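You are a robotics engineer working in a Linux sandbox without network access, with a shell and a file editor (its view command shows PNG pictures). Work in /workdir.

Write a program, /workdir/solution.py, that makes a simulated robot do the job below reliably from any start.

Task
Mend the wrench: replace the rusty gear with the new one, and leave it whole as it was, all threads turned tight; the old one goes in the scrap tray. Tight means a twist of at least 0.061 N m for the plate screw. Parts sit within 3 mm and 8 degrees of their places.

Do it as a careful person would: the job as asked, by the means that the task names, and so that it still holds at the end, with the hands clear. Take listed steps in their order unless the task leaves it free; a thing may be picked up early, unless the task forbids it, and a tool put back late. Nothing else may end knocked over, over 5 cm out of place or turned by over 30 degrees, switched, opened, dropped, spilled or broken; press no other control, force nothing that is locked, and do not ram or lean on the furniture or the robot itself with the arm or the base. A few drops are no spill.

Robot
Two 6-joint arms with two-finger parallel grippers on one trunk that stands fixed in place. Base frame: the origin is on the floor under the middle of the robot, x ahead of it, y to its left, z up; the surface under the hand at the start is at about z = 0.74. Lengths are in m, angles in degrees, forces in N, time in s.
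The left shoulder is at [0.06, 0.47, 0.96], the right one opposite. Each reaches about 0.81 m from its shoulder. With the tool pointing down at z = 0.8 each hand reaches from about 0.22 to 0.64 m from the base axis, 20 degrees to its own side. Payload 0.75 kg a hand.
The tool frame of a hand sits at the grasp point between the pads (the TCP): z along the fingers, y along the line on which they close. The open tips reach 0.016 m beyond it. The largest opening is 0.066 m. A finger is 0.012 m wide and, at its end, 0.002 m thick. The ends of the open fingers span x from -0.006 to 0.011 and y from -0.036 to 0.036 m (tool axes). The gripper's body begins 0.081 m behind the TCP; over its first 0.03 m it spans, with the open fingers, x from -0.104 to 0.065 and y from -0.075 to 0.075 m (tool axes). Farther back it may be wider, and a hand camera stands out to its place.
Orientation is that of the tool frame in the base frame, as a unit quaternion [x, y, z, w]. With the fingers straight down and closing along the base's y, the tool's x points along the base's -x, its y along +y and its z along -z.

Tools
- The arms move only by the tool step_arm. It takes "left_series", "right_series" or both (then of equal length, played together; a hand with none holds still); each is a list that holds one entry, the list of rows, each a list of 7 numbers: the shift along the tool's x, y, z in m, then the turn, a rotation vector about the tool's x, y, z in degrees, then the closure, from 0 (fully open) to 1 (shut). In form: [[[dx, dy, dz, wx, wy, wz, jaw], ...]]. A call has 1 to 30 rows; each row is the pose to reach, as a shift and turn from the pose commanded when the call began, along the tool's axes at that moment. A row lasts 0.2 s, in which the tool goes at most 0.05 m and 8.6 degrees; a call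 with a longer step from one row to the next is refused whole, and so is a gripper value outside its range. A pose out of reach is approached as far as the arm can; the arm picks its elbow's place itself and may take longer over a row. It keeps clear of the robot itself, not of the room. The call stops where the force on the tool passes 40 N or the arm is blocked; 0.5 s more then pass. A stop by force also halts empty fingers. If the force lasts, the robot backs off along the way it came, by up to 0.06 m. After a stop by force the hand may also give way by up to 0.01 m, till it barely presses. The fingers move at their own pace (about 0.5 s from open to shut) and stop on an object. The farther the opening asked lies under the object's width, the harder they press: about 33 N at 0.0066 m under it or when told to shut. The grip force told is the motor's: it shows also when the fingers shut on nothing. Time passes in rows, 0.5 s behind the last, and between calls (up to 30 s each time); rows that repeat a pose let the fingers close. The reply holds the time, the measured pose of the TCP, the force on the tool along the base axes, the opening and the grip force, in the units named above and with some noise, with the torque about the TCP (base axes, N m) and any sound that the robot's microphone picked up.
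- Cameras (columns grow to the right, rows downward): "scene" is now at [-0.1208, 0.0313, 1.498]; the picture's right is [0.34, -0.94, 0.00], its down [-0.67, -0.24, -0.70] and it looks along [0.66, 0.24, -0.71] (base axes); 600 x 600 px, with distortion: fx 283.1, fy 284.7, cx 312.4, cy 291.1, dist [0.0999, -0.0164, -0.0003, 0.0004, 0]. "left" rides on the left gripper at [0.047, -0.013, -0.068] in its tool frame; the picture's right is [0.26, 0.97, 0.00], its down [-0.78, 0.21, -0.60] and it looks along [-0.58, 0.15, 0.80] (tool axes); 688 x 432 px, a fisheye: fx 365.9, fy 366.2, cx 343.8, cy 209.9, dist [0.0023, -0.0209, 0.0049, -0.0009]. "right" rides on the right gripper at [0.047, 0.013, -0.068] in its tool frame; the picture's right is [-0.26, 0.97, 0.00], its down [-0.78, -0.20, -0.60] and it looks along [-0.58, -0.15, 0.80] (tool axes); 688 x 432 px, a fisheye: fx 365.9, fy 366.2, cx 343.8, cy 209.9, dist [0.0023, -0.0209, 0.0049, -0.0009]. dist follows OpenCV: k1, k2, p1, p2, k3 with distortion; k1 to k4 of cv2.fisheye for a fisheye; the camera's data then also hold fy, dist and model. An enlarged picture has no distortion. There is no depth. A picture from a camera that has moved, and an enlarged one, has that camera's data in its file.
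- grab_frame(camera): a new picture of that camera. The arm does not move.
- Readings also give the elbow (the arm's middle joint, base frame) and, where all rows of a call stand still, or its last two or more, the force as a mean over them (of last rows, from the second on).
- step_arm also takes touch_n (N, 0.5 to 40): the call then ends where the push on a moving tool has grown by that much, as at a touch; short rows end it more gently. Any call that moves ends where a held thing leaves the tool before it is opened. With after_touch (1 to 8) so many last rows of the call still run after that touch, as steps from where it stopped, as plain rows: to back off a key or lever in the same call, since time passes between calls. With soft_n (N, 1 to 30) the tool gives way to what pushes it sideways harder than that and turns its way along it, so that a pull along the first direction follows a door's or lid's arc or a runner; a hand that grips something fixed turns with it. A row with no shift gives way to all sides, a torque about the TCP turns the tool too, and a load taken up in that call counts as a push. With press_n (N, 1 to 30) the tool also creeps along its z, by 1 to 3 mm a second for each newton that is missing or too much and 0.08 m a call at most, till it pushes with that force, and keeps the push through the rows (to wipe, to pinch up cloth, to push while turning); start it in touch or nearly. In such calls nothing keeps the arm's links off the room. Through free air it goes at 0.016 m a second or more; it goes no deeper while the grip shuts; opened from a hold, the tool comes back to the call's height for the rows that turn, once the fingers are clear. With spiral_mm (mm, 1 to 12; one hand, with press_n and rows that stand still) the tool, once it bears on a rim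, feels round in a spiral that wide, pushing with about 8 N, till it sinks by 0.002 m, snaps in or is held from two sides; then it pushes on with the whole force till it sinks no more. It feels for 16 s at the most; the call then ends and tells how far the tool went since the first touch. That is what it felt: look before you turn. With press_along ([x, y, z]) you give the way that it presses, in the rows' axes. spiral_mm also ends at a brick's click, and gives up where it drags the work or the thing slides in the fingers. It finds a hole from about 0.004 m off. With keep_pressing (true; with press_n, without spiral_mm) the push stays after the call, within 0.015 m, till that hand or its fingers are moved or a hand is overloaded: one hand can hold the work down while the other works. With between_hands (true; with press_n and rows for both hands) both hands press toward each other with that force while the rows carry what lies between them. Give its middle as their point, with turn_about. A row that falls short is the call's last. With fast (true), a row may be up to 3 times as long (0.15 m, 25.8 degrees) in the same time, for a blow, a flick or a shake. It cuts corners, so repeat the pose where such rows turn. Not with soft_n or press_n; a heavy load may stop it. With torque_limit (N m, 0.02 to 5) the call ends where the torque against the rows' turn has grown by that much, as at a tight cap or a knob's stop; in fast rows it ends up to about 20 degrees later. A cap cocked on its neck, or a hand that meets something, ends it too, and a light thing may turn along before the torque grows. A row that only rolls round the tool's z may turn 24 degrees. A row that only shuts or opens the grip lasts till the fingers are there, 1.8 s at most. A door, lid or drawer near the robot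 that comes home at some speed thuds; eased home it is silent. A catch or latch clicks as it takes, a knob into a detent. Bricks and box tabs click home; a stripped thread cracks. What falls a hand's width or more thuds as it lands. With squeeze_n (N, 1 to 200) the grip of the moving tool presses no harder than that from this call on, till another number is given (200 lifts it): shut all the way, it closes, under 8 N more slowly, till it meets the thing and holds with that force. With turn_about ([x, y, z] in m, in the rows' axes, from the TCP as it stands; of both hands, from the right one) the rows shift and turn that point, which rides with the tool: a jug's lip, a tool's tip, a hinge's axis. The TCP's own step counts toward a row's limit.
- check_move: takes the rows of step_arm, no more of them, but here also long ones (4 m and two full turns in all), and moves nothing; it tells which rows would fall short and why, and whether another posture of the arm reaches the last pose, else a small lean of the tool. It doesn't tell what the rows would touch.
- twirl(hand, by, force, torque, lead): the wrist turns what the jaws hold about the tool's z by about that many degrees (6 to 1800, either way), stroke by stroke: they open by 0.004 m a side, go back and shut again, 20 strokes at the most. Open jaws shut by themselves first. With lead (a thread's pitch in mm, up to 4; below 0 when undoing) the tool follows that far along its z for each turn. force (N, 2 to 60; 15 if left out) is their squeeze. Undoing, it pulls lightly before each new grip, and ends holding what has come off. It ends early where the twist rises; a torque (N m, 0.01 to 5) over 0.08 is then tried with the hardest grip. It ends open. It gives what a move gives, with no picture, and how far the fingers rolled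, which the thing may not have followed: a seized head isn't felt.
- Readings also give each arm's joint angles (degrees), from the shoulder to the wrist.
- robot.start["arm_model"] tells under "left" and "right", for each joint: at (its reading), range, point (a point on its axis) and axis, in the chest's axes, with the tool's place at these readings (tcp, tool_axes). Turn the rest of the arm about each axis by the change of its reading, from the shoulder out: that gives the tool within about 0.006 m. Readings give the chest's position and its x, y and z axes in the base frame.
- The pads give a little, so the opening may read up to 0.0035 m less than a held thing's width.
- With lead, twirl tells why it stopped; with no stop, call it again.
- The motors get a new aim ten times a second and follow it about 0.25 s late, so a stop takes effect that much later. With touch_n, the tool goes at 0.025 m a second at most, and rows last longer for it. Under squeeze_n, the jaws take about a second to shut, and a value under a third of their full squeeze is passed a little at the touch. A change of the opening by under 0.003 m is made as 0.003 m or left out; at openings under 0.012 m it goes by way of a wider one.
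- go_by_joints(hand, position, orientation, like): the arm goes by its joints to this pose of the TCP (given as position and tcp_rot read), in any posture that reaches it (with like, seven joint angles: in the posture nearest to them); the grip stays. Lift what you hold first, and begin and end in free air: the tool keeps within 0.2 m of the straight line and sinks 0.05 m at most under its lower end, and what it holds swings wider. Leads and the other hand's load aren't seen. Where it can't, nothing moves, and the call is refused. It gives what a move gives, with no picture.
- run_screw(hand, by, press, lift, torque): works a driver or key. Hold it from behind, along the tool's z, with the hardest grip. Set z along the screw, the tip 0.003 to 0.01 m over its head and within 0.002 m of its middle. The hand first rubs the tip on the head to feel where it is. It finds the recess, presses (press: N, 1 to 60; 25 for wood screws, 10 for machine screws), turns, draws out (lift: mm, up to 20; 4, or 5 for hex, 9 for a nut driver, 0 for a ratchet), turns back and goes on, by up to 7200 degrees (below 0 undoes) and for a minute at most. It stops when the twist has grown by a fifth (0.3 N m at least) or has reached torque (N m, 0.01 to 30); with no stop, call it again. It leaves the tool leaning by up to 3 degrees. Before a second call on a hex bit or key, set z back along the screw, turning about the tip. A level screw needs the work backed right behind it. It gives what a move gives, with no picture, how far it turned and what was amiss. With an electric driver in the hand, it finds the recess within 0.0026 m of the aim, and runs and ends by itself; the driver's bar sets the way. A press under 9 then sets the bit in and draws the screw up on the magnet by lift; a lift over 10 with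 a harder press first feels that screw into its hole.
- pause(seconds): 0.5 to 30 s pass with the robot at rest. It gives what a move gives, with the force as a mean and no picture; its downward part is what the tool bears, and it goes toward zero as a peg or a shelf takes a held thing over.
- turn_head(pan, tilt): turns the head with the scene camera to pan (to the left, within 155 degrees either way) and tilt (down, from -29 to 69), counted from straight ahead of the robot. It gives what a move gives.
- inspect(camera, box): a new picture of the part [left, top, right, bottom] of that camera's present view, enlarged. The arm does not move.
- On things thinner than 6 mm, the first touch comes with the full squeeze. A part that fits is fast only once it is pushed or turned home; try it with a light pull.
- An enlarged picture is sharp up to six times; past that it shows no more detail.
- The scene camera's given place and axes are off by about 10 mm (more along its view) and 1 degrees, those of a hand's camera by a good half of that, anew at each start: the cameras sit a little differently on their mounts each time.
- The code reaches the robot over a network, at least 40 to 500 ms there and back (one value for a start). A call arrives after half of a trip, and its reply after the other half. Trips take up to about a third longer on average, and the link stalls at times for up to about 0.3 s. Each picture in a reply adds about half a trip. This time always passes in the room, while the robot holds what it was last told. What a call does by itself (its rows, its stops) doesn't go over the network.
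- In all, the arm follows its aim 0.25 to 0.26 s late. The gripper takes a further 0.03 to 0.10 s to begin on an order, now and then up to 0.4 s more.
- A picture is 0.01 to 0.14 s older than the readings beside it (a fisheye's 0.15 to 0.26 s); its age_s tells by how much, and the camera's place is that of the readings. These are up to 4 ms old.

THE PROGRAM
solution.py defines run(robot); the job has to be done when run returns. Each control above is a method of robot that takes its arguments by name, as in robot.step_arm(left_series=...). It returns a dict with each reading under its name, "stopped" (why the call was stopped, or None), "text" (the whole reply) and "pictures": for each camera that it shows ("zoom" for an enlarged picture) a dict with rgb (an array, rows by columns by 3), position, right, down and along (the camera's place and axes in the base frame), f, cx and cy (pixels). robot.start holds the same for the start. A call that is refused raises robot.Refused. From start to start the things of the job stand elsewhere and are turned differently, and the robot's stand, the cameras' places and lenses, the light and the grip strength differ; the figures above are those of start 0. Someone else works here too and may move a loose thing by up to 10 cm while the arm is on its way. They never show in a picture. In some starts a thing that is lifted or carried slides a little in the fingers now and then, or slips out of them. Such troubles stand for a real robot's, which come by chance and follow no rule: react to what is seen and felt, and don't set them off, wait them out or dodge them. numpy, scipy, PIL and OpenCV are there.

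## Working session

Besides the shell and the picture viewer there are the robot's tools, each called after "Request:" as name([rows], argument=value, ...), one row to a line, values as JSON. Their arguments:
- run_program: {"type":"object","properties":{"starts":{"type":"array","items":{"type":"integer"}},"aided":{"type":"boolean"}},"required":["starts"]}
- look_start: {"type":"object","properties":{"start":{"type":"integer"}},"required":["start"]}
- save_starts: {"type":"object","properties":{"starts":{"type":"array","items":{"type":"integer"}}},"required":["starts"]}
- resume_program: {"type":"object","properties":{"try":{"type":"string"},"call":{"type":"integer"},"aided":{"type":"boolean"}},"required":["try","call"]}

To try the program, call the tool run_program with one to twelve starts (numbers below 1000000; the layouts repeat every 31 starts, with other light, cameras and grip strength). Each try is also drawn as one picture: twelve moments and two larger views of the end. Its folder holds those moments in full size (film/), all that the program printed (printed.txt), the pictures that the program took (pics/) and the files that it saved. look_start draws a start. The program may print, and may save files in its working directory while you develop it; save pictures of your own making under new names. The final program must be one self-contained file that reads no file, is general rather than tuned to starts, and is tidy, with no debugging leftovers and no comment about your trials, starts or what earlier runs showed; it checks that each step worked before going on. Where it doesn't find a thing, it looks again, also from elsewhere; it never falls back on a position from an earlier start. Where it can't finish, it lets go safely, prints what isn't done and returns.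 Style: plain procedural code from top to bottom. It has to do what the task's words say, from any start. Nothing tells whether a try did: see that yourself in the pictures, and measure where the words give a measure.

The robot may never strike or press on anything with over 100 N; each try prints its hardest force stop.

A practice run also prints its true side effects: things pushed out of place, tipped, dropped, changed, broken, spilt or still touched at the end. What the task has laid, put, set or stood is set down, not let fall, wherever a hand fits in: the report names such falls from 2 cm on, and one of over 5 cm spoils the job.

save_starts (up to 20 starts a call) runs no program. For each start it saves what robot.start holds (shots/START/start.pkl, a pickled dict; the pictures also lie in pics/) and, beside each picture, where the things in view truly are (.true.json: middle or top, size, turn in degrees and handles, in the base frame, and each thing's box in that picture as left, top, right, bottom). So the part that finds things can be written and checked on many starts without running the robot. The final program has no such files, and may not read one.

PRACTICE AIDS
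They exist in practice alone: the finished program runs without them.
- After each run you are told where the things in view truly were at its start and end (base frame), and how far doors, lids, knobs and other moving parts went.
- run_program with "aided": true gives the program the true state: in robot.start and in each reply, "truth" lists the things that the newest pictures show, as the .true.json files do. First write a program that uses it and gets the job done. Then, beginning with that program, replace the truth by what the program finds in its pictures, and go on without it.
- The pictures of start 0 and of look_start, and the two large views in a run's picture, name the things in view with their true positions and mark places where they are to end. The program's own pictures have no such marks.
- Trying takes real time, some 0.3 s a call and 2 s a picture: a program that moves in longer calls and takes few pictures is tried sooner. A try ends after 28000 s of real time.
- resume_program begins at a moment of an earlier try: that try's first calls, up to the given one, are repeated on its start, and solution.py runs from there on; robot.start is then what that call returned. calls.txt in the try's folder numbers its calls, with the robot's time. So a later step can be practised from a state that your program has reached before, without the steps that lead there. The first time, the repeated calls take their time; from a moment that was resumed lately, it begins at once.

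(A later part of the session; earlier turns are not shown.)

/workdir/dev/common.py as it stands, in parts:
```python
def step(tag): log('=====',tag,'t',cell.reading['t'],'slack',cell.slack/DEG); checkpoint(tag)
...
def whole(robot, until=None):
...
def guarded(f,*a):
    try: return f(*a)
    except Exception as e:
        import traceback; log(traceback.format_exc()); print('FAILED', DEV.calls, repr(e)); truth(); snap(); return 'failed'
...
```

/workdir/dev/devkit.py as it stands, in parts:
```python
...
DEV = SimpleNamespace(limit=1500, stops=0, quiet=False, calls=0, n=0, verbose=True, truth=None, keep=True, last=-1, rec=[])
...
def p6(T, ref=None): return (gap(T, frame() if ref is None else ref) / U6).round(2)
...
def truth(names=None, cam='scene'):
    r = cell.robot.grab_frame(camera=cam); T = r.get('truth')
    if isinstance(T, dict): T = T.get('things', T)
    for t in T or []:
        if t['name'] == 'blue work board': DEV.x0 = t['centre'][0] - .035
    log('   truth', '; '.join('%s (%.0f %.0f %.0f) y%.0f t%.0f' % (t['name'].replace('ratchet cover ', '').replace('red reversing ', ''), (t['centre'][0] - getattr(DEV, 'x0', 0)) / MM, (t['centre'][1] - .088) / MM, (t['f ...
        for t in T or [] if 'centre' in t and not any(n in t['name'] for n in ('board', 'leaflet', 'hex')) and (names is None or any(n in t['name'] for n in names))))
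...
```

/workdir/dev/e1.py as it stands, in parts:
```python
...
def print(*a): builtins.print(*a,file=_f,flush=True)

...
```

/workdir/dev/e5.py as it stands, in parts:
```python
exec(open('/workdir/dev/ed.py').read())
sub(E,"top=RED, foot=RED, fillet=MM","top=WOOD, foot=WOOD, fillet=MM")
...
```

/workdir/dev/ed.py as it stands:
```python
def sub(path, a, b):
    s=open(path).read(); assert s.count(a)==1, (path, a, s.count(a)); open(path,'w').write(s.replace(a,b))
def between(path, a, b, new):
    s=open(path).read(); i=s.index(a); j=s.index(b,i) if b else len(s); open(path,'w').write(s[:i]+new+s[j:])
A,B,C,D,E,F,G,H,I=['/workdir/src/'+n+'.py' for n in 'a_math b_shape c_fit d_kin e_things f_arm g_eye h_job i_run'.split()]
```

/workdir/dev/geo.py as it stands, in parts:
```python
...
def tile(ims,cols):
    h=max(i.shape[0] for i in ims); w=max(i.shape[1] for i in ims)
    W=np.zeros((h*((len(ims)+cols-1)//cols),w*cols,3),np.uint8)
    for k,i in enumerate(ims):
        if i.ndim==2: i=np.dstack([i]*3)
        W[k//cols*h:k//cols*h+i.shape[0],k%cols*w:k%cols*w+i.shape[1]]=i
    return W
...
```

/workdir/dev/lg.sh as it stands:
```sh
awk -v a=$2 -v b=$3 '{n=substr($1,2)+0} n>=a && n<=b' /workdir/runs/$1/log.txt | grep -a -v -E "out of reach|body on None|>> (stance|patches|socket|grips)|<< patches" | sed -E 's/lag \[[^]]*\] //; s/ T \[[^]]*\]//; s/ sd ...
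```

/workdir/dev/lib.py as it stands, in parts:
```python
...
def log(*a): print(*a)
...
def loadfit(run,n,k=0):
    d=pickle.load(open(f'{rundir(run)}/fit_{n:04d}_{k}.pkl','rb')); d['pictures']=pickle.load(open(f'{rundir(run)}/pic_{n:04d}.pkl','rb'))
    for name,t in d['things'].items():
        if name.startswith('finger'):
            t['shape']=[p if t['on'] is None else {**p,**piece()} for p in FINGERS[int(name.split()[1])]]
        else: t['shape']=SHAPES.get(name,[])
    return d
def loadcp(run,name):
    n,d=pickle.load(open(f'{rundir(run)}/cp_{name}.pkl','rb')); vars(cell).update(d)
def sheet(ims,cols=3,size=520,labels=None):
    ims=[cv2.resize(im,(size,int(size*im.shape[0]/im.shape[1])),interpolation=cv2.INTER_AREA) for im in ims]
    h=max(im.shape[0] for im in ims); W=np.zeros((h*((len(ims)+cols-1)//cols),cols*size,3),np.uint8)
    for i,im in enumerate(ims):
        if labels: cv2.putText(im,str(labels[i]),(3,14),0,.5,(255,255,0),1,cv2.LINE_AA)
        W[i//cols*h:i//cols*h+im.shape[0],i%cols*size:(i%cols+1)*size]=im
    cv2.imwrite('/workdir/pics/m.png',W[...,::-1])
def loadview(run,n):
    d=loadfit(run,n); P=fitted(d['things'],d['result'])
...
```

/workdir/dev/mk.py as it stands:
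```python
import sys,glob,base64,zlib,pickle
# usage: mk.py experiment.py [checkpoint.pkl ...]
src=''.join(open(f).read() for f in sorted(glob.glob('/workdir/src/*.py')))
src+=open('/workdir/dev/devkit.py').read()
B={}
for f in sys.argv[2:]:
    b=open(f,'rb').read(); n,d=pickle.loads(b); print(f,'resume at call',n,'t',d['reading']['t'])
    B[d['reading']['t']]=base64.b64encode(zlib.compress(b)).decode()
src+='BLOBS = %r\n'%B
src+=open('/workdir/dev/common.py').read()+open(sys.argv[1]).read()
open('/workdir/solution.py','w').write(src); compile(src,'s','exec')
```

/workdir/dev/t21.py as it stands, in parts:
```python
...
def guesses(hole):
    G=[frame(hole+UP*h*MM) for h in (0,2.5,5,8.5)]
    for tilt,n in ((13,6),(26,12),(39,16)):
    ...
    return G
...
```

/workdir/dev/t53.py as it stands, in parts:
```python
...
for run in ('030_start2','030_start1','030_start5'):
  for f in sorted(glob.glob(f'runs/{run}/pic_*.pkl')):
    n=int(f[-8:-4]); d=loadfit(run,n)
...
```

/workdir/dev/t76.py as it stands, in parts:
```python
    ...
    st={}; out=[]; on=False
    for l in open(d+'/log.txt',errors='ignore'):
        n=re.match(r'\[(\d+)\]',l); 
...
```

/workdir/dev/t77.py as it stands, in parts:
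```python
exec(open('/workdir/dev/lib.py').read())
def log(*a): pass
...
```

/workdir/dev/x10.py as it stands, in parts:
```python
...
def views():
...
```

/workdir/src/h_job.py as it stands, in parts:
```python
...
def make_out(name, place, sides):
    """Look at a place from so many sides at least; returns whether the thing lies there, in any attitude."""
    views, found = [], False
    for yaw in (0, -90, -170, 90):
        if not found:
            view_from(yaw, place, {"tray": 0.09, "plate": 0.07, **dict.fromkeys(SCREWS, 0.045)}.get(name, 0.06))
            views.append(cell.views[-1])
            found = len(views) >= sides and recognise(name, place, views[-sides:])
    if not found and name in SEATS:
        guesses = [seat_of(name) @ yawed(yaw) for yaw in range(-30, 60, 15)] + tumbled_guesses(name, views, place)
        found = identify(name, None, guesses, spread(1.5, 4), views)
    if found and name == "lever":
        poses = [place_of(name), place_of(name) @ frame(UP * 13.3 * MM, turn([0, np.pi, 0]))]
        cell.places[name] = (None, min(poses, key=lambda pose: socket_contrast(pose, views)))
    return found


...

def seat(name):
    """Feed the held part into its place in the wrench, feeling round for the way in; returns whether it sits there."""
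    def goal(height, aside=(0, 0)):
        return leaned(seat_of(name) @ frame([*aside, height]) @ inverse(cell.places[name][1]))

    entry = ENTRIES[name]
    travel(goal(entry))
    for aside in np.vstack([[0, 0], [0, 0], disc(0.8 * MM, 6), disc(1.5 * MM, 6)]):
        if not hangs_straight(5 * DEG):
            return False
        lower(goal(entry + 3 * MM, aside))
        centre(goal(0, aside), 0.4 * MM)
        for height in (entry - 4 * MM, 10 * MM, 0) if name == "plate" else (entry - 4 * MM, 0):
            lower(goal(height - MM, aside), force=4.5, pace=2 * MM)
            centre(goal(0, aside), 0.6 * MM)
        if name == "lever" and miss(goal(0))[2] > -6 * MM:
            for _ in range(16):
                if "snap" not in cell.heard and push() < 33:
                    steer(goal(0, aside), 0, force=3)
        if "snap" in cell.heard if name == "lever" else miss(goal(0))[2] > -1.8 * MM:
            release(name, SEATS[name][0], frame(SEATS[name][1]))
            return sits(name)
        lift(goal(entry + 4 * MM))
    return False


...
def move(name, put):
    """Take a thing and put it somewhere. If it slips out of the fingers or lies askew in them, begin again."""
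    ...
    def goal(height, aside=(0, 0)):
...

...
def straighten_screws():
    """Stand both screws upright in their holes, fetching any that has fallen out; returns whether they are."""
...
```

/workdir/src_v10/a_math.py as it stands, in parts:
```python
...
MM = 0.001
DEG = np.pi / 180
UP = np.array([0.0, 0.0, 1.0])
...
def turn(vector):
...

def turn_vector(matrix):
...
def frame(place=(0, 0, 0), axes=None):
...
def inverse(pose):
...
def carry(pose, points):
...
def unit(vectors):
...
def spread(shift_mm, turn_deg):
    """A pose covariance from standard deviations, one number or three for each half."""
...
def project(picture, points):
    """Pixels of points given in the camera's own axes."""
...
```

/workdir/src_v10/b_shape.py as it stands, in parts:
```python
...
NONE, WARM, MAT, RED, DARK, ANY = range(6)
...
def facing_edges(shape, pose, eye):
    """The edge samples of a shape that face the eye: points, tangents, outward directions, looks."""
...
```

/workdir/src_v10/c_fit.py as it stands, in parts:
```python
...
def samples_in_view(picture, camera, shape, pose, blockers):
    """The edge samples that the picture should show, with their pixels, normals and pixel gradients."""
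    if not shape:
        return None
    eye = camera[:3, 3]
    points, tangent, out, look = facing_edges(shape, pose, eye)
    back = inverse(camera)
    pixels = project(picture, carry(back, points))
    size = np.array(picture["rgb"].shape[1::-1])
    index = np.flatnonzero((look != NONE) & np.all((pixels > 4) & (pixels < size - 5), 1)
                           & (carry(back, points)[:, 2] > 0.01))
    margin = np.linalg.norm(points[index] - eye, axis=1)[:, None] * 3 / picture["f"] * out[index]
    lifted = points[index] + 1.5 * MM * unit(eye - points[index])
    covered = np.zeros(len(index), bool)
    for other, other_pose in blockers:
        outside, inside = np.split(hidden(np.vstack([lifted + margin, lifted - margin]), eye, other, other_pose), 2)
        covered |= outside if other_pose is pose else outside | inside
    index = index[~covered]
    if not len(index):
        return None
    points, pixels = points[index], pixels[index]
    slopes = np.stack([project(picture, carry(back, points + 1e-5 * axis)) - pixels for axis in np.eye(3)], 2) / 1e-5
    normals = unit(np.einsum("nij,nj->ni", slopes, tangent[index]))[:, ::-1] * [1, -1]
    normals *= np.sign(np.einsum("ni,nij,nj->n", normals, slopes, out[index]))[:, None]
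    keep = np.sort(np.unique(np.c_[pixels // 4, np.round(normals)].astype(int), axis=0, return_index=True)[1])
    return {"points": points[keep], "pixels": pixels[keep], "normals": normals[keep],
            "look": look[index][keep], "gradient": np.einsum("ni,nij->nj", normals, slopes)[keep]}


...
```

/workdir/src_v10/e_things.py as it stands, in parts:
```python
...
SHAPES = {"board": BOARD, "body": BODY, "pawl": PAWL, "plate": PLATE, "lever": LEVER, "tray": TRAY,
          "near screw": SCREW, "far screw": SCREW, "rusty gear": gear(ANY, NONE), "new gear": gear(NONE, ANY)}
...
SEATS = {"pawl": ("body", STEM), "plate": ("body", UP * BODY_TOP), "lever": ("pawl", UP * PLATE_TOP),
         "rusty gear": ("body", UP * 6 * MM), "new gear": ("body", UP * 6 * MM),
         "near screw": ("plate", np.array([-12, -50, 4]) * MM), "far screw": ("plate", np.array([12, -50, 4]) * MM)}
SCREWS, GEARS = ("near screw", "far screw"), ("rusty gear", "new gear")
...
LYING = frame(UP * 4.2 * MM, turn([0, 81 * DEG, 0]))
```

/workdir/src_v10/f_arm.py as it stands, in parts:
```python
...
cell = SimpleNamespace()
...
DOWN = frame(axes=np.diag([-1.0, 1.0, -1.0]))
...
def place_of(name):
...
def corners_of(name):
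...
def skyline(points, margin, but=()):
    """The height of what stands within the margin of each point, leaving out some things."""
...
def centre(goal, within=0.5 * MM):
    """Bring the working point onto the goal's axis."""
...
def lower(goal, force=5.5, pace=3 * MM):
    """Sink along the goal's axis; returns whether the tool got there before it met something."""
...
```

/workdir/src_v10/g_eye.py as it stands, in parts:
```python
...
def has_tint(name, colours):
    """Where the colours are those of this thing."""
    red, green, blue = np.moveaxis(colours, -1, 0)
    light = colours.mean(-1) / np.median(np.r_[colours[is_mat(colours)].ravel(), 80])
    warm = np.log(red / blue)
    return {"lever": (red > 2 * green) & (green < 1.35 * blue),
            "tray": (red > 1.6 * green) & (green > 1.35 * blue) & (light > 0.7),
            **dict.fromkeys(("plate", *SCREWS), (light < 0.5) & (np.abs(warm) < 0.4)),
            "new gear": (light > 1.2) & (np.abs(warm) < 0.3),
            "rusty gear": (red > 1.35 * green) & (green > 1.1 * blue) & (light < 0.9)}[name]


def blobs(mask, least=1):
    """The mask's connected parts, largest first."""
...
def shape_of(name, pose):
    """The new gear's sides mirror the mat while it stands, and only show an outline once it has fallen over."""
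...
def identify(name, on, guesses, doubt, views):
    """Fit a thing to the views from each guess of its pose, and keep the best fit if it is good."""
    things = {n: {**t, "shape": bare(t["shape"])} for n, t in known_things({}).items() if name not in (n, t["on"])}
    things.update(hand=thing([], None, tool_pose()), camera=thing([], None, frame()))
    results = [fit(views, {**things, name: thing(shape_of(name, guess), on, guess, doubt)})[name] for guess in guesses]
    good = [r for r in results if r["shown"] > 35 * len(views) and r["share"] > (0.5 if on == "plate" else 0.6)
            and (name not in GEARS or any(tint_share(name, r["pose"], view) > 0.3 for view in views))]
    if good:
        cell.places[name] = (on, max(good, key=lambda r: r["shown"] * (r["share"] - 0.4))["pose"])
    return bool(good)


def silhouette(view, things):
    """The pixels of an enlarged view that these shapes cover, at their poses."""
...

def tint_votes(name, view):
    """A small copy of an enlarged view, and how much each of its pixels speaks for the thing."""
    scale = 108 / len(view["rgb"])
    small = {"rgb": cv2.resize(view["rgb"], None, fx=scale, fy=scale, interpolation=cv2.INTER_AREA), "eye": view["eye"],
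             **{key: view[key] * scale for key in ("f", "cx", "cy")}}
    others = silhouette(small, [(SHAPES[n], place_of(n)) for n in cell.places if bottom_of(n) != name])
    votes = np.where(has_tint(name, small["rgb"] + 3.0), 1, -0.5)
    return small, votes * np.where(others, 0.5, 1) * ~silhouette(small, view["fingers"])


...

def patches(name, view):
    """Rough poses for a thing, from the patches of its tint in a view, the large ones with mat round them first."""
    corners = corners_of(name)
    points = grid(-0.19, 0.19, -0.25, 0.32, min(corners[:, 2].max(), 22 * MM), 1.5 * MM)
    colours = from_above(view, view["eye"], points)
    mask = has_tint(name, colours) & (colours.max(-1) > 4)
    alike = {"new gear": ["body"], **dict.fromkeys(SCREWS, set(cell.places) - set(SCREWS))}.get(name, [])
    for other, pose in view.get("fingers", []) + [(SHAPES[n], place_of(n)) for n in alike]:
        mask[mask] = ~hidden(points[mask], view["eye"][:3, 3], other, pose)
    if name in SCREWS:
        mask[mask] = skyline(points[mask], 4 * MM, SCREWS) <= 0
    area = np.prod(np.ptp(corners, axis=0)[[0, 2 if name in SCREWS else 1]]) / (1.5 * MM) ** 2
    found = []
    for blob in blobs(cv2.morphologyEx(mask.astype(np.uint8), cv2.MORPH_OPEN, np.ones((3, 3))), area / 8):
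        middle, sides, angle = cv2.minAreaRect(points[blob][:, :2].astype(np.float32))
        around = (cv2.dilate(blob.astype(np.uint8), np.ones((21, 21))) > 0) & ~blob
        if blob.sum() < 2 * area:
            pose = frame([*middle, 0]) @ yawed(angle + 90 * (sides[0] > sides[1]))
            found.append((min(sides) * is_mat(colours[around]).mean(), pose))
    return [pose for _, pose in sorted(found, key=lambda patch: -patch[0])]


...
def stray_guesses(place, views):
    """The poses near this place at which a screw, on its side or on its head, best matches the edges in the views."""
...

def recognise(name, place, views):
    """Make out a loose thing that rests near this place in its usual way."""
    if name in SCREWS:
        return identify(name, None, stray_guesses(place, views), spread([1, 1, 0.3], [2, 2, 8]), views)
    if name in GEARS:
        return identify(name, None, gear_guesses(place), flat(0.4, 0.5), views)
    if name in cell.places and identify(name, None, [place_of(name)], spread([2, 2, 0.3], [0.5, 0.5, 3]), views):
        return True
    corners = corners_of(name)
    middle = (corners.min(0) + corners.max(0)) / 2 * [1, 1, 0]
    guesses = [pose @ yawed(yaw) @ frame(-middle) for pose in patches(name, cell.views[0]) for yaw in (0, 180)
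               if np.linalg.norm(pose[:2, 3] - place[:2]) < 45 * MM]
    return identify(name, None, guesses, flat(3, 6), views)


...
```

```bash
cd /workdir && grep -a -E "identify (lever|plate|new gear|rusty gear) (True|False) (2[4-9]|3[0-9]) guesses" runs/*/log.txt | sed -E 's/runs\///; s/\/log.txt//; s/guesses [0-9.]+s \[[^]]*\] \[[^]]*\]//; s/ +/ /g; s/\.[0-9]+//g; s/identify //' | cut -c1-100; echo; grep -a -E "identify (near|far) screw (True|False) 12 guesses" runs/*/log.txt | grep -c True; ls runs/033_start0/cp* 2>/dev/null | head -3
```

```text
035_start3:[213] lever True 30 [ 3 117 7 109 16 -103] 90%/267
035_start3:[253] lever True 30 [ -14 115 7 -115 -34 -122] 93%/261
035_start3:[438] lever False 30 [-15 -1 8 -82 58 -54 ] 0%/0
035_start3:[510] lever True 30 [ 17 91 7 32 -85 15] 88%/266
035_start3:[695] lever False 30 [-21 -31 37 -34 88 -1] 53%/246
035_start3:[712] lever True 30 [ -14 -47 44 -117 -49 -125] 93%/270
035_start3:[836] lever False 30 [ -0 -28 32. 0. 0. -29] 0%/0
035_start3:[938] lever False 30 [ 2 -6 7 -79 40 -48] 0%/0
035_start3:[955] lever True 30 [-22 100 7 31 -85 14] 92%/263
035_start3:[1142] lever False 30 [ 6 7 8 -34 -116 108] 0%/0
035_start3:[1159] lever True 30 [ 27 -33 7 115 -1 113] 84%/243
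036_start39:[345] new gear False 30 [ -0 0 6. 0. 0. -29] 0%/0
036_start39:[446] rusty gear False 30 [ 6 -0 -3 -6 -5 -162] 41%/198
036_start39:[463] rusty gear True 30 [ 23 69 28 -51 102 35] 96%/304
036_start39:[543] rusty gear True 30 [-2 1 5 -4 0 45] 90%/40
036_start39:[573] rusty gear False 30 [ 9 -0 -2 -4 2 107] 36%/219
036_start39:[590] rusty gear False 30 [ -0 0 6. 0. 0. -29] 0%/0
036_start39:[607] rusty gear True 30 [127 27 0 -0. -0 44] 79%/313
036_start39:[719] rusty gear True 30 [ 14 22 27 0 -0. -88] 79%/349
036_start39:[813] rusty gear False 30 [ -0 0 6. 0. 0. -29] 0%/0
036_start39:[834] rusty gear False 30 [ -0 0 6. 0. 0. -29] 0%/0
036_start39:[855] rusty gear False 30 [ -0 0 6. 0. 0. -29] 0%/0
036_start39:[876] rusty gear False 30 [ -0 0 6. 0. 0. -29] 0%/0
036_start39:[893] rusty gear False 30 [ -0 1. 6. 0. 0. -29] 0%/0
036_start39:[1067] new gear True 30 [ 41 78 28 -37 106 25] 90%/233
036_start39:[1236] new gear False 30 [-15 3 51 -70 114 -41] 32%/171
036_start39:[1253] new gear False 30 [ -0 0 6. 0. 0. -29] 0%/0
036_start39:[1270] new gear False 30 [ -0 0 6. 0. 0. -29] 0%/0
036_start39:[1291] new gear True 30 [ 171 100 28 66 -106 -73] 90%/307
036_start39:[1444] plate True 30 [-62 113 9 7 0 -0] 73%/914
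037_start35:[554] plate True 30 [-29 54 14 -17 -22 -7] 91%/935
037_start35:[696] plate True 30 [ 0 0 27 -0 -0 0] 91%/861
037_start35:[781] plate True 30 [-46 29 20 27 143 0] 88%/445
037_start35:[930] plate True 30 [-52 32 7 -0 -14 -28] 92%/969
038_start1:[328] new gear False 30 [ 59 -89 -0 -0 -0 -68] 54%/505
040_start12:[403] new gear False 30 [ -0 -0 5 0 -0 -30] 80%/55
040_start15:[508] new gear False 30 [ -0 0 6 -0 -0 -29] 40%/20
040_start15:[525] new gear False 30 [ -0 0 6. 0. 0. -29] 0%/0
040_start17:[657] rusty gear False 30 [-0 0 5 0 1 14] 76%/21
040_start18:[533] plate True 30 [-49 145 8 -0 0 -59] 92%/943
042_start71:[364] new gear False 30 [ -0 0 6. 0. 0. -29] 0%/0
042_start71:[381] new gear False 30 [ -0 0 6. 0. 0. -29] 0%/0
042_start74:[383] plate False 30 [ -5 1 21 -11 163 -20] 43%/266
042_start74:[400] plate False 30 [ 5 -18 24. 17 132 -9] 35%/159
042_start74:[417] plate False 30 [ 0 0 28. 0. 0. -15] 0%/0
042_start74:[438] plate False 30 [ 3 3 48 -9 -178 -12] 30%/649
042_start74:[459] plate True 30 [-0 0 51 19 1 -0] 91%/897
042_start75:[389] plate True 30 [-38 98 18 -31 20 -30] 93%/907
042_start77:[394] plate False 30 [ 0 3 26 3 -1 0] 83%/61
042_start77:[411] plate False 30 [ 0 3 27 3 -1 -15] 96%/53
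042_start77:[428] plate False 30 [-238 33 49 9 -90 -8] 44%/319
042_start77:[449] plate True 30 [-1 2 28 -0 -0 -3] 63%/174
042_start77:[481] plate False 30 [ 1 -0 28 1 7 -0] 40%/795
042_start77:[498] plate True 30 [-1 2 26 3 1 30] 61%/194
042_start77:[528] plate False 30 [ 1 -0 28 1 7 -0] 41%/762
042_start77:[545] plate True 30 [-0 2 26 3 -0 14] 65%/181
042_start77:[575] plate False 30 [ 1 -0 28 1 7 -0] 40%/769
042_start77:[612] plate False 30 [ 15 -125 67 -108 53 -48] 0%/0
042_start77:[650] plate False 30 [ 3 -113 73 48 -61 -33] 30%/9

43
```

```bash
cd /workdir && cat > dev/t78.py <<'E'
exec(open('/workdir/dev/lib.py').read())
import re
cases=[]
for f in sorted(glob.glob('runs/*/log.txt')):
    run=f.split('/')[1]
    for l in open(f,errors='ignore'):
        m=re.match(r'\[(\d+)\] identify (lever|plate|new gear|rusty gear|near screw|far screw) (True|False) (\d+) guesses.*\[([^\]]*)\] (\d+)%/(\d+)',l)
        if not m: continue
        n,name,ok,k,p,sh,cnt=m.groups(); n=int(n); p=np.array(p.split(),float); ref=frame(p[:3]*MM,turn(p[3:]*DEG))
        if (run,n) in (('042_start74',383),('042_start74',400)): ref=frame([0,0,.051],turn(np.array([19,1,0])*DEG))
        elif (run,n)==('042_start77',394): ref=frame([-.05,.104,.008],turn(np.array([-9,0,0])*DEG))
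        elif name in SCREWS:
            if k!='12' or ok!='True' or int(sh)<62 or np.hypot(p[0]+68,p[1]-45)<5 or run<'043': continue
        elif k!='30' or ok!='True' or int(sh)<70: continue
        N=sorted(int(x[-8:-4]) for x in glob.glob(f'runs/{run}/pic_*.pkl')); N=[x for x in N if x<=n][-2 if name in SCREWS else -4:]
        try: V=[loadview(run,x)[-1] for x in N]; d=loadfit(run,N[-1])
        except Exception as e: print(run,n,repr(e)); continue
        v=V[0]; ray=v['eye'][:3,:3]@[(v['rgb'].shape[1]/2-v['cx'])/v['f'],(v['rgb'].shape[0]/2-v['cy'])/v['f'],1]; place=v['eye'][:3,3]+ray*(.025-v['eye'][2,3])/ray[2]
        places={k:(t['on'],t['pose']) for k,t in d['things'].items() if k in SHAPES}
        cases.append(dict(run=run,n=n,name=name,ref=ref,views=V,place=place,places=places))
pickle.dump(cases,open('/tmp/cases.pkl','wb')); print(len(cases),V[0]['rgb'].shape)
E
python3 dev/t78.py; cp /tmp/cases.pkl dev/cases.pkl; ls -la dev/cases.pkl
```

```text
40 (688, 688, 3)
-rw-r--r-- 1 agent agent 190488836 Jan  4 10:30 dev/cases.pkl
```

```bash
cd /workdir && rm /tmp/cases.pkl; cat > dev/t79.py <<'E'
exec(open('/workdir/dev/lib.py').read())
def log(*a): pass
def edge_field(view, blur):
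    shade = cv2.GaussianBlur(np.log(view["rgb"].mean(2) + 12), (0, 0), 1.2)
    square = (np.gradient(shade, axis=1) + 1j * np.gradient(shade, axis=0)) ** 2
    square *= ~maximum_filter(silhouette(view, view["fingers"]), 9)
    return gaussian_filter(square / (np.abs(square) + SAT ** 2), blur)
def outline_match(edges, poses, view, field):
    points, tangents, first, second = (edges[:, i:i + 3] for i in (0, 3, 6, 9))
    poses = inverse(view["eye"]) @ poses
    axes, places = poses[:, :3, :3], poses[:, :3, 3]
    eyes = -np.einsum("nij,ni->nj", axes, places)
    a, b = (eyes @ normals.T > np.sum(points * normals, 1) for normals in (first, second))
    which, sample = np.nonzero(np.where(a != b, edges[:, 13], a * edges[:, 14]))
    starts, ends = (project(view, np.einsum("nij,nj->ni", axes[which], p[sample]) + places[which]) for p in (points, points + 1e-4 * tangents))
    column, row = np.clip(starts.round().astype(int), 0, np.array(field.shape[::-1]) - 1).T
    along = (ends - starts) @ [1, 1j] + 1e-12
    return np.bincount(which, -np.real(field[row, column] * along.conj() / along), len(poses)) / (np.bincount(which, None, len(poses)) + 1) ** PW
def outline_guesses(name, views, place):
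    draw, corners = np.random.default_rng(SEED), corners_of(name)
    middle, size = corners.mean(0), np.ptp(corners, axis=0).max()
    edges = np.vstack([part["edges"] for part in shape_of(name, LYING)])
    edges[:, :3] -= middle
    shown = np.mean(facing_edges(shape_of(name, LYING), frame(), np.ones(3))[3] != NONE)
    edges = draw.permutation(edges)[:int(M / shown)]
    poses = np.tile(frame(), (N, 1, 1))
    poses[:, :3, :3] = turn(draw.normal(size=(N, 3)) * np.where(draw.random((N, 1)) < 0.5, 2, [0.35, 0.35, 0])) @ turn(np.outer(draw.uniform(-np.pi, np.pi, N), UP))
    poses[:, :2, 3] = draw.normal(place[:2], 18 * MM, (N, 2))
    low = -(poses[:, 2, :3] @ (corners - middle).T).min(1)
    poses[:, 2, 3] = low + skyline(poses[:, :3, 3], size/3, [name, *SCREWS]).clip(0) * draw.random(N)
    rng = np.linalg.norm(place - views[0]["eye"][:3, 3])
    for count, reach in STAGES:
        fields = [edge_field(view, max(2, BL * reach * size * view["f"] / rng)) for view in views]
        def score(poses): return sum(outline_match(edges, poses, view, field) for view, field in zip(views, fields))
        scores = score(poses); best = np.argsort(-scores)[:count]; poses, scores = poses[best], scores[best]
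        for _ in range(W // count):
            steps = draw.normal(size=(count, 6)) * reach * draw.random((count, 1))
            tried = poses.copy(); tried[:, :3, 3] += steps[:, :3] * size / 3; tried[:, :3, :3] = turn(steps[:, 3:]) @ poses[:, :3, :3]
            s = score(tried); better = s > scores; poses[better], scores[better] = tried[better], s[better]
    return list(poses[np.argsort(-scores)] @ frame(-middle))
N,M,W,BL,PW,SAT,SEED=20000,70,20000,.15,.5,.03,0; STAGES=((1500,.4),(500,.2),(150,.1))
exec(' '.join(sys.argv[2:]))
good=tot=0; out=[]
for c in pickle.load(open('dev/cases.pkl','rb')):
    name=c['name']
    if sys.argv[1]!='all' and sys.argv[1] not in name: continue
    loadcp('042_start74','survey'); cell.places=dict(c['places']); t=time.process_time()
    G=outline_guesses(name,c['views'],c['place']); t=time.process_time()-t
    C=corners_of(name); from scipy.spatial import cKDTree
    err=[cKDTree(carry(c['ref'],C)).query(carry(g,C))[0].mean()/MM for g in G]
    k=next((i for i,e in enumerate(err) if e<(1.5 if name in SCREWS else 3)),None); tot+=1; good+=k is not None and k<12
    out.append('%s:%d %s d%.0f rank %s %.0fs'%(c['run'][-3:],c['n'],name[:5],np.linalg.norm(carry(c['ref'],C.mean(0))[:2]-c['place'][:2])/MM,k,t))
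print(' | '.join(out)); print(good,tot)
E
time python3 dev/t79.py all
```

```text
rt3:213 lever d15 rank 0 14s | rt3:253 lever d13 rank 0 14s | rt3:510 lever d17 rank 0 14s | rt3:712 lever d16 rank 0 14s | rt3:955 lever d15 rank 0 14s | rt3:1159 lever d13 rank 10 13s | t39:463 rusty d2 rank 0 10s | t39:543 rusty d109 rank None 10s | t39:607 rusty d4 rank 2 12s | t39:719 rusty d30 rank 0 12s | t39:1067 new g d38 rank 0 11s | t39:1291 new g d2 rank 0 10s | t39:1444 plate d37 rank 0 12s | t35:554 plate d39 rank 0 12s | t35:696 plate d11 rank 0 12s | t35:781 plate d67 rank None 11s | t35:930 plate d20 rank 0 12s | t18:533 plate d46 rank 0 11s | t74:383 plate d9 rank 0 12s | t74:383 plate d9 rank 0 12s | t74:400 plate d45 rank 0 12s | t74:400 plate d45 rank 0 12s | t74:459 plate d36 rank 0 12s | t75:389 plate d21 rank 0 12s | t77:394 plate d15 rank 116 12s | t77:394 plate d15 rank 116 12s | t77:394 plate d15 rank 116 12s | t71:752 far s d7 rank 0 7s | 124:497 near  d10 rank None 7s | 124:704 far s d49 rank None 7s | 125:696 far s d48 rank None 6s | 128:436 near  d11 rank 3 7s | 128:572 far s d13 rank 4 7s | 128:757 far s d33 rank 1 7s | 129:431 near  d3 rank 0 6s | 129:652 near  d5 rank 0 6s | 131:528 far s d5 rank 3 7s | 131:889 far s d43 rank None 7s | 134:506 near  d11 rank 21 6s | 137:424 far s d33 rank 0 7s
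30 40
real	3m57.850s
user	6m43.308s
sys	0m11.260s
```

```bash
cd /workdir && cat > /tmp/e.py <<'E'
exec(open('/workdir/dev/ed.py').read())
between(G,'def tint_votes(','def patches(','')
between(G,'def edge_field(','def recognise(','''def edge_field(view, blur):
    """The edges of a view as complex numbers: their strength, up to 1, and twice the angle of their normals."""
    shade = cv2.GaussianBlur(np.log(view["rgb"].mean(2) + 12), (0, 0), 1.2)
    square = (np.gradient(shade, axis=1) + 1j * np.gradient(shade, axis=0)) ** 2
    square *= ~maximum_filter(silhouette(view, view["fingers"]), 9)
    return gaussian_filter(square / (np.abs(square) + 0.03 ** 2), blur)


def outline_match(edges, poses, view, field):
    """How well these edge samples of a shape lie on the edges of a view, at each of many poses."""
    points, tangents, first, second = (edges[:, i:i + 3] for i in (0, 3, 6, 9))
    axes, places = np.split((inverse(view["eye"]) @ poses)[:, :3], [3], 2)
    a, b = (-np.sum(axes * places, 1) @ normals.T > np.sum(points * normals, 1) for normals in (first, second))
    shown = np.where(a != b, edges[:, 13], a * edges[:, 14]) != NONE
    starts, ends = (project(view, (axes @ p.T + places).swapaxes(1, 2)[shown]) for p in (points, points + MM * tangents))
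    column, row = np.clip(starts.round().astype(int), 0, np.array(field.shape[::-1]) - 1).T
    matches = np.real(field[row, column] * (unit(ends - starts) @ [1j, 1]) ** 2)
    return np.bincount(shown.nonzero()[0], matches, len(poses)) / np.sqrt(shown.sum(1) + 1)


def scattered(name, place, draw, count=20000):
    """Poses, drawn by chance, for the middle of a thing that has come to rest near this place."""
    corners = corners_of(name) - corners_of(name).mean(0)
    tilts = draw.normal(size=(count, 3)) * np.where(draw.random((count, 1)) < 0.5, 2, [0.35, 0.35, 0])
    if name in SCREWS:
        tilts = np.where(draw.random((count, 1)) < 0.9, turn_vector(LYING), turn_vector(DOWN))
    poses = np.tile(frame(), (count, 1, 1))
    poses[:, :3, :3] = turn(np.outer(draw.uniform(-np.pi, np.pi, count), UP)) @ turn(tilts)
    poses[:, :2, 3] = draw.normal(place[:2], 22 * MM, (count, 2))
    under, beside = (skyline(poses[:, :3, 3], margin, [name, *SCREWS]) for margin in (0, corners[:, 1].max()))
    poses[:, 2, 3] = draw.uniform(under, beside) - (poses[:, 2, :3] @ corners.T).min(1)
    return poses


def tumbled_guesses(name, place, views):
    """The poses near this place, in any attitude, at which a thing best matches the edges in the views."""
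    def score(tried):
        return sum(outline_match(edges, tried, view, field) for view, field in zip(views, fields))

    draw, corners, shape = np.random.default_rng(0), corners_of(name), shape_of(name, LYING)
    size, share = np.ptp(corners, axis=0).max(), np.mean(facing_edges(shape, frame(), np.ones(3))[3] != NONE)
    edges = draw.permutation(np.vstack([part["edges"] for part in shape]))[:int(70 / share)]
    edges[:, :3] -= corners.mean(0)
    poses = scattered(name, place, draw)
    for count, reach in ((1500, 0.4), (500, 0.2), (150, 0.1)):
        blurs = [0.15 * reach * size * view["f"] / np.linalg.norm(view["eye"][:3, 3] - place) for view in views]
        fields = [edge_field(view, max(blur, 2)) for view, blur in zip(views, blurs)]
        poses = poses[np.argsort(-score(poses))[:count]]
        scores = score(poses)
        for _ in range(16000 // count):
            shifts, turns = draw.normal(size=(2, count, 3)) * draw.uniform(0, reach, (count, 1))
            tried = poses.copy()
            tried[:, :3, 3] += shifts * size / 3
            tried[:, :3, :3] = turn(turns) @ poses[:, :3, :3]
            gains = np.maximum(score(tried) - scores, 0)
            poses[gains > 0], scores = tried[gains > 0], scores + gains
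    return list(poses[np.argsort(-scores)[:24]] @ frame(-corners.mean(0)))


''')
sub(G,'stray_guesses(place, views), spread([1, 1, 0.3], [2, 2, 8]), views)','tumbled_guesses(name, place, views), spread(0.5, 4), views)')
sub(H,'tumbled_guesses(name, views, place)','tumbled_guesses(name, place, views)')
sub(G,'''    good = [r for r in results if r["shown"] > 35 * len(views) and r["share"] > (0.5 if on == "plate" else 0.6)
''','''    least = 0.7 if name == "plate" else 0.5 if on == "plate" else 0.6
    good = [r for r in results if r["shown"] > 35 * len(views) and r["share"] > least
''')
sub(G,'''            **dict.fromkeys(("plate", *SCREWS), (light < 0.5) & (np.abs(warm) < 0.4)),
''','''            "plate": (light < 0.6) & (np.abs(warm) < 0.4),
            **dict.fromkeys(SCREWS, (light < 0.55) & (warm < 0.3)),
''')
sub(G,'''    for blob in blobs(cv2.morphologyEx(mask.astype(np.uint8), cv2.MORPH_OPEN, np.ones((3, 3))), area / 8):
''','''    mask = cv2.morphologyEx(np.uint8(mask), cv2.MORPH_CLOSE if name in SCREWS else cv2.MORPH_OPEN, np.ones((3, 3)))
    for blob in blobs(mask, area / 8):
''')
sub(G,'''    found = []
    mask = cv2.morphologyEx(np.uint8(mask), cv2.MORPH_CLOSE if name in SCREWS else cv2.MORPH_OPEN, np.ones((3, 3)))
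''','''    mask = cv2.morphologyEx(np.uint8(mask), cv2.MORPH_CLOSE if name in SCREWS else cv2.MORPH_OPEN, np.ones((3, 3)))
    found = []
''')
E
python3 /tmp/e.py; cat > dev/t79.py <<'E'
import os; os.environ['OMP_NUM_THREADS']=os.environ['OPENBLAS_NUM_THREADS']='1'
exec(open('/workdir/dev/lib.py').read())
from scipy.spatial import cKDTree
from multiprocessing import Pool
last=['']
def log(*a): last[0]=a[-1]
exec(' '.join(sys.argv[2:]))
CS=[c for c in pickle.load(open('dev/cases.pkl','rb')) if sys.argv[1]=='all' or sys.argv[1] in c['name']]
CS=list({(c['run'],c['n']):c for c in CS}.values())
def one(i):
    c=CS[i]; name=c['name']
    loadcp('042_start74','survey'); cell.places=dict(c['places']); t=time.process_time()
    if name in cell.places: cell.places[name]=(None,place_of(name))
    G=tumbled_guesses(name,c['place'],c['views']); t=time.process_time()-t
    ok=identify(name,None,G,spread(.5,4) if name in SCREWS else spread(1.5,4),c['views'])
    C=corners_of(name); e=cKDTree(carry(c['ref'],C)).query(carry(place_of(name),C))[0].mean()/MM if ok else -1
    return '%s:%d %s d%.0f e%.1f %s %.0fs'%(c['run'][-3:],c['n'],name[:5],np.linalg.norm(carry(c['ref'],C.mean(0))[:2]-c['place'][:2])/MM,e,last[0],t)+(' %s ref %s'%(p6(place_of(name)).round(),p6(c['ref']).round()) if e>1 else '')
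print(' | '.join(Pool(2).map(one,range(len(CS)))))
E
python3 dev/t79.py all | sed -E 's/ +/ /g'
```

```text
rt3:213 lever d15 e0.2 92%/256 9s | rt3:253 lever d13 e0.2 93%/258 8s | rt3:510 lever d17 e0.3 89%/268 9s | rt3:712 lever d16 e0.2 93%/266 9s | rt3:955 lever d15 e0.4 91%/261 8s | rt3:1159 lever d13 e0.7 69%/165 9s | t39:463 rusty d2 e0.1 96%/304 7s | t39:543 rusty d109 e-1.0 41%/58 7s | t39:607 rusty d4 e0.3 79%/594 8s | t39:719 rusty d30 e0.2 76%/637 8s | t39:1067 new g d38 e0.2 91%/232 7s | t39:1291 new g d2 e0.1 90%/307 7s | t39:1444 plate d37 e0.1 90%/908 5s | t35:554 plate d39 e0.0 91%/932 5s | t35:696 plate d11 e0.0 92%/863 5s | t35:781 plate d67 e-1.0 43%/809 4s | t35:930 plate d20 e0.0 92%/969 5s | t18:533 plate d46 e0.0 93%/941 5s | t74:383 plate d9 e0.9 93%/987 5s | t74:400 plate d45 e0.8 92%/726 5s | t74:459 plate d36 e0.0 92%/897 5s | t75:389 plate d21 e0.0 93%/910 5s | t77:394 plate d15 e6.2 89%/972 5s [-51. 104. 6. 3. 9. -0.] ref [-50. 104. 8. -9. 0. 0.] | t71:752 far s d7 e0.5 88%/223 2s | 124:497 near d10 e-1.0 49%/154 3s | 124:704 far s d49 e0.3 87%/206 4s | 125:696 far s d48 e0.2 92%/202 3s | 128:436 near d11 e0.5 80%/197 3s | 128:572 far s d13 e0.7 69%/205 3s | 128:757 far s d33 e0.3 90%/123 3s | 129:431 near d3 e0.3 89%/194 3s | 129:652 near d5 e0.2 87%/213 4s | 131:528 far s d5 e0.6 74%/203 3s | 131:889 far s d43 e0.3 87%/125 3s | 134:506 near d11 e0.4 77%/102 3s | 137:424 far s d33 e0.3 90%/165 3s
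```

```bash
cd /workdir && cat > /tmp/t.py <<'E'
exec(open('/workdir/dev/lib.py').read())
CS=[c for c in pickle.load(open('dev/cases.pkl','rb')) if c['n'] in (497,1159,781)]
ims=[]
for c in CS:
    print(c['name'],p6(c['ref'])); ims+=[(255*(v['rgb']/255.)**.7).astype(np.uint8) for v in c['views'][:2]]
sheet(ims,6,220)
E
python3 /tmp/t.py
```

```text
lever [ 27.27 -33.76   7.51 115.21  -1.42 113.72]
plate [-46.46  29.56  20.07  27.27 143.3    0.59]
near screw [ -6.57 -45.03  36.23 -23.96  79.53  28.01]
```

View /workdir/pics/m.png

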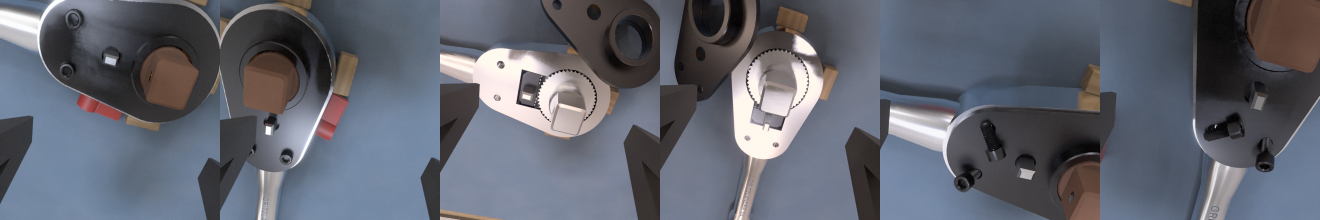

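```bash
cd /workdir && for r in 042_start71 042_start72; do n=$(grep -a ">> seat plate" runs/$r/log.txt | tail -1 | sed -E 's/\[([0-9]+)\].*/\1/'); sh dev/lg.sh $r $n $((n+40)) 120 | sed -E 's/ w 0.*//; s/steer miss //' | awk '/inspect_screws/{exit} {print}'; done
```

```text
[576] [-0. 0.4 -1.6] tool [-80.08 145.61 44.5 -0.32 -0.38 -90.3 ] F [4.57, -3.61, -6.41]
[576] << draw_off True
[576] << take True
[576] >> seat plate 
[577] follow miss [-0. -0.2 -1.2] tool [-79.97 145.77 52.85 -0.16 -0.07 -90.3 ] F [-0.6, 0.3, -6.6]
[578] follow miss [-1.4 1.3 2.7] tool [ 0.61 -3.54 88.53 0.08 -0.26 -90. ] F [-8.2, 9.5, -1.0]
[581] fit 0.1s board 97%/270 body 95%/99 plate 91%/386 near screw 71%/119 far screw 76%/109
[581] plate on hand [ -2.56 0.03 -21.43 -0.04 0.12 89.92]
[581] near screw on plate [-10.9 -50.68 4. 0. 0. 0. ]
[581] far screw on plate [ 13.05 -50.55 4. 0. 0. 0. ]
[582] [-0.8 2. -4.9] tool [ 0.35 -4.06 84.34 0.39 0.24 -89.9 ] F [-6.23, 7.32, 0.21]
[583] [-0.3 1. -3.1] tool [ -0.12 -3.17 82.45 0.71 0.41 -89.9 ] F [-2.11, 3.18, 0.98]
[584] [ 0.5 -0.2 0.9] tool [ -0.86 -2.12 78.51 0.97 0.55 -90. ] F [-2.98, 4.31, 0.41]
[585] [ 0. 0.1 -28.8] tool [ -0.45 -2.4 78.19 0.87 0.39 -90. ] F [2.16, -2.37, 0.53]
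[586] [ 0.6 -0.4 -2.4] tool [ -1.13 -1.83 73.76 0.67 0.21 -90. ] F [2.76, -2.64, 1.61]
[587] [-0.3 0.4 -0.1] tool [ -0.23 -2.52 71.5 0.47 0.08 -89.7 ] F [-0.67, 1.07, 1.26]
[588] [ 0.7 0.4 -7.9] tool [ -1.21 -2.46 66.32 0.39 0.15 -89.7 ] F [0.49, -0.82, 1.78]
[589] [ 0.4 0.5 -5. ] tool [ -0.98 -2.56 63.42 0.32 0.09 -89.7 ] F [0.19, -0.65, 1.94]
[590] [ 0.5 0.4 -2.4] tool [ -1.08 -2.37 60.81 0.21 0.09 -89.6 ] F [0.61, -1.59, 2.08]
[591] [ 0.4 -0.6 0.4] tool [ -0.89 -1.44 57.97 0.43 0.23 -89.6 ] F [-2.96, 2.62, 1.09]
[592] [ 0.4 -0.6 -8.6] tool [ -0.89 -1.44 57.97 0.43 0.23 -89.6 ] F [-2.78, 2.08, 1.48]
[593] [ 0.4 -0.6 -8.6] tool [ -0.89 -1.44 57.97 0.43 0.23 -89.6 ] F [-2.62, 2.06, 1.24]
[594] [ 0.4 -0.6 -8.6] tool [ -0.89 -1.44 57.97 0.43 0.23 -89.6 ] F [-2.6, 2.06, 1.15]
[595] [ 0.1 -0.5 -7.4] tool [ -0.68 -1.59 56.82 0.29 0.07 -89.9 ] F [0.81, -1.8, 0.93]
[596] [-0.7 0.3 -6.5] tool [ 0.06 -2.19 54.97 0.01 -0.21 -89.9 ] F [-0.05, -0.06, 2.06]
[597] [-0.7 0.2 -2.9] tool [ -0.02 -2.15 51.35 -0.06 -0.28 -89.9 ] F [0.57, -0.62, 1.6]
[598] [-0.5 0.2 -0.9] tool [ -0.14 -2.11 49.38 0. -0.21 -89.9 ] F [-1.85, 1.77, 2.5]
[599] [-0.8 0.5 -0.8] tool [ 0.07 -2.4 49.27 -0.07 -0.28 -89.9 ] F [-0.3, 0.93, 3.94]
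[600] [-0.9 0.5 -0.6] tool [ 0.18 -2.39 49.06 -0.06 -0.34 -89.9 ] F [3.09, -2.67, 7.49]
[601] [-0.7 0.4 0.3] tool [ 0.04 -2.28 49.17 -0.04 -0.26 -89.9 ] F [-5.89, 6.44, 4.51]
[602] [-0.7 0.5 0.3] tool [ 0.04 -2.37 49.17 -0.05 -0.26 -89.9 ] F [-2.54, 2.97, 4.21]
[603] [-0.7 0.5 0.3] tool [ 0.04 -2.37 49.17 -0.05 -0.26 -89.9 ] F [0.74, -0.19, 3.84]
[604] [-0.7 0.5 0.3] tool [ 0.04 -2.37 49.17 -0.05 -0.26 -89.9 ] F [1.22, -0.98, 3.69]
[604] >> release plate body 
[605] relax tool [ -0.05 -2.51 49.4 -0.12 -0.19 -89.8 ] F [-4.7, 5.0, -2.9]
[606] set_jaws tool [ -0.04 -2.85 49.57 -0.22 -0.16 -89.8 ] F [-2.54, 3.02, -1.75]
[607] [-0.2 0.5 0.2] tool [ 0.16 -3.29 57.33 -0.4 -0.29 -89.7 ] F [0.56, -0.78, -5.1]
[608] [ 0. 0.4 -1.8] tool [ -0.11 -3.23 59.35 -0.37 -0.25 -89.7 ] F [0.28, -0.71, -4.81]
[608] >> sits plate 
[609] follow miss [-2.2 2.7 -3.9] tool [ 2.11 -5.92 89.95 -0.54 -0.33 -89.7 ] F [0.1, -1.5, -5.0]
[610] follow miss [-2.6 4.2 -7.3] tool [-13.09 -15.6 117.32 -0.81 -0.5 -0.1 ] F [0.0, 0.5, -5.2]
[613] fit 0.2s board 96%/301 body 80%/151 pawl 84%/94 plate 85%/364 near screw 19%/111 far screw 22%/108 new gear 79%/18
[613] plate on body [ 0.61 -0.69 28. 0. 0. 0.21]
[613] << sits True
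[613] << seat True
[613] ===== covered slack [ 0.01 -1.25 0.29 0.67 -0.8 -0.19]
[613] CHECKPOINT covered
[588] [-0.4 -0.9 -2.7] tool [-79.94 147.45 46.18 0.52 -0.28 -90.6 ] F [3.35, -1.83, -6.01]
[588] << draw_off True
[588] << take True
[588] >> seat plate 
[589] follow miss [ 1.6 -1.4 0.4] tool [-81.44 148.7 52.27 0.78 0.09 -90.5 ] F [0.0, 0.7, -8.1]
[590] follow miss [ 1.4 -0.9 2.4] tool [ -1.69 -0.51 89.4 0.69 0.52 -89.7 ] F [-11.7, 12.4, -1.7]
[593] fit 0.1s board 98%/296 body 99%/101 plate 94%/371 near screw 74%/113 far screw 81%/113
[593] plate on hand [ -1.67 -0.03 -21.78 -0.25 -0.27 89.8 ]
[593] near screw on plate [-12.14 -50.69 4. 0. 0. 0. ]
[593] far screw on plate [ 12.19 -50.96 4. 0. 0. 0. ]
[594] [-0.2 0.8 -4.6] tool [ -0.13 -2.14 84.35 0.62 0.36 -89.7 ] F [-10.59, 11.13, -0.85]
[595] [-2.3 1.5 -4.8] tool [ 1.76 -2.75 84.6 0.42 -0.22 -89.6 ] F [0.38, 0.31, 1.05]
[596] [-0.9 1.1 -2.9] tool [ 0.46 -2.43 82.69 0.68 0.04 -89.6 ] F [1.54, -1.0, 1.58]
[597] [-0.1 0.5 1. ] tool [ -0.17 -1.94 78.79 0.95 0.33 -89.7 ] F [-1.4, 1.3, 1.18]
[598] [ 0.3 -0.2 -26.4] tool [ -0.57 -1.25 76.18 0.96 0.34 -89.7 ] F [5.56, -5.13, 0.86]
[599] [-0.2 0.2 -4.3] tool [ -0.17 -1.63 76.08 0.85 0.22 -89.7 ] F [-1.99, 2.29, 1.14]
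[600] [-0.5 0.6 -3. ] tool [ 0.15 -2.04 74.79 0.76 0.14 -89.7 ] F [0.35, -0.36, 1.57]
[601] [ 0.4 0.1 -0.8] tool [ -0.73 -1.62 72.58 0.99 0.36 -89.8 ] F [-1.06, 0.99, 1.59]
[602] [0.3 0. 0.2] tool [ -0.67 -1.47 71.57 0.94 0.3 -89.7 ] F [2.34, -2.3, 1.7]
[603] [ 0.3 -0.1 -6.4] tool [ -0.65 -1.31 65.16 0.9 0.33 -89.7 ] F [1.44, -2.06, 1.62]
[604] [ 0.5 -0.3 -2.9] tool [ -0.76 -1.21 61.66 0.96 0.39 -89.7 ] F [-1.39, 0.81, 1.74]
[605] [ 0.3 0. -1.7] tool [ -0.58 -1.48 60.45 0.87 0.3 -89.7 ] F [1.57, -2.2, 1.57]
[606] [ 0.2 0.2 -0.1] tool [ -0.57 -1.68 58.86 0.86 0.29 -89.7 ] F [1.6, -2.11, 1.77]
[607] [ 0.2 -0. -5.2] tool [ -0.56 -1.41 53.94 0.88 0.3 -89.7 ] F [1.64, -2.21, 1.83]
[608] [ 0.2 0.2 -3. ] tool [ -0.56 -1.6 51.74 0.83 0.26 -89.7 ] F [1.31, -2.04, 1.69]
[609] [ 0.2 0.1 -1.2] tool [ -0.53 -1.5 49.94 0.86 0.3 -89.7 ] F [-2.43, 2.27, 2.83]
[610] [-0.1 0.4 -1.1] tool [ -0.21 -1.8 49.84 0.77 0.2 -89.7 ] F [1.12, -1.64, 4.53]
[610] >> release plate body 
[611] relax tool [ -0.13 -1.88 49.75 0.75 0.19 -89.7 ] F [-1.7, 2.5, 0.5]
[612] set_jaws tool [ 1.19 -3.21 49.77 0.36 -0.22 -89.7 ] F [4.09, -4.16, -1.65]
[613] [-0.8 1. -1. ] tool [ 1.93 -4.1 58.72 0.09 -0.5 -89.7 ] F [4.46, -4.78, -3.95]
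[613] >> sits plate 
[614] follow miss [-0.3 0.2 -1.2] tool [ 2.27 -4.36 87.15 0.19 -0.41 -89.7 ] F [4.2, -4.3, -3.6]
[615] follow miss [ 4. -1.6 1.5] tool [-19.2 -10.19 108.47 0.31 0.76 -0. ] F [4.3, -3.4, -3.1]
[618] fit 0.1s board 95%/298 body 96%/153 pawl 85%/92 plate 86%/346 near screw 31%/115 far screw 34%/112 new gear 97%/17
[618] plate on body [ 0.57 -0.56 28. 0. 0. 0.13]
[618] << sits True
[618] << seat True
[618] ===== covered slack [-0.18 -0.8 0.75 0.15 -0.42 -0.21]
[618] CHECKPOINT covered
```

```bash
cd /workdir && cat > /tmp/e.py <<'E'
exec(open('/workdir/dev/ed.py').read())
sub(H,'''        for height in (entry - 4 * MM, 10 * MM, 0) if name == "plate" else (entry - 4 * MM, 0):
            lower(goal(height - MM, aside), force=4.5, pace=2 * MM)
            centre(goal(0, aside), 0.6 * MM)
''','''        threading = [(12 * MM, aside), (12 * MM, -screw_hang()), (6 * MM, -screw_hang())] if name == "plate" else []
        for height, shift in ((entry - 4 * MM, aside), *threading, (0, aside)):
            lower(goal(height - MM, shift), force=4.5, pace=2 * MM)
            centre(goal(0, shift), 0.5 * MM)
''')
sub(H,'''def seat(name):''','''def screw_hang():
    """How far the screws hang aside from the middles of their holes in the plate."""
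    return np.mean([cell.places[name][1][:2, 3] - SEATS[name][1][:2] for name in SCREWS], 0)


def seat(name):''')
E
python3 /tmp/e.py; cat > dev/x33.py <<'E'
def run(robot):
    if not whole(robot,'plate'): return
    draw=np.random.default_rng(int(robot.start['left_position'][1]*1e5)%1000+int(cell.reading['t']*10)); DEV.limit=2000
    def go(put,slip):
        DEV.slip,DEV.origin=slip,None; log('GO',put,slip); move('plate',globals()[put]); DEV.slip=None; truth(['plate'])
        if put=='seat': straighten_screws()
        step('%s%d'%(put,DEV.calls))
    def trials():
        go('seat',None)
        while DEV.calls<1300:
            k=draw.integers(2); d=round(draw.uniform(3,160))
            go('park',d if k else None); go('seat',None if k else d)
    guarded(trials)
E
python3 dev/mk.py dev/x33.py; python3 dev/lint.py
```

```text
unused ['run'] dups []
line_on_top shadows {'look'}
facing_edges shadows {'look'}
edge_strength shadows {'look'}
edge_candidates shadows {'look'}
samples_in_view shadows {'look'}
settle shadows {'miss'}
best_step shadows {'miss'}
poses_after shadows {'thing'}
fit shadows {'thing'}
calibrate shadows {'miss'}
1101 121 starts, ends = (project(view, (axes @ p.T + places).swapaxes(1, 2)[sho
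1801 lines
```

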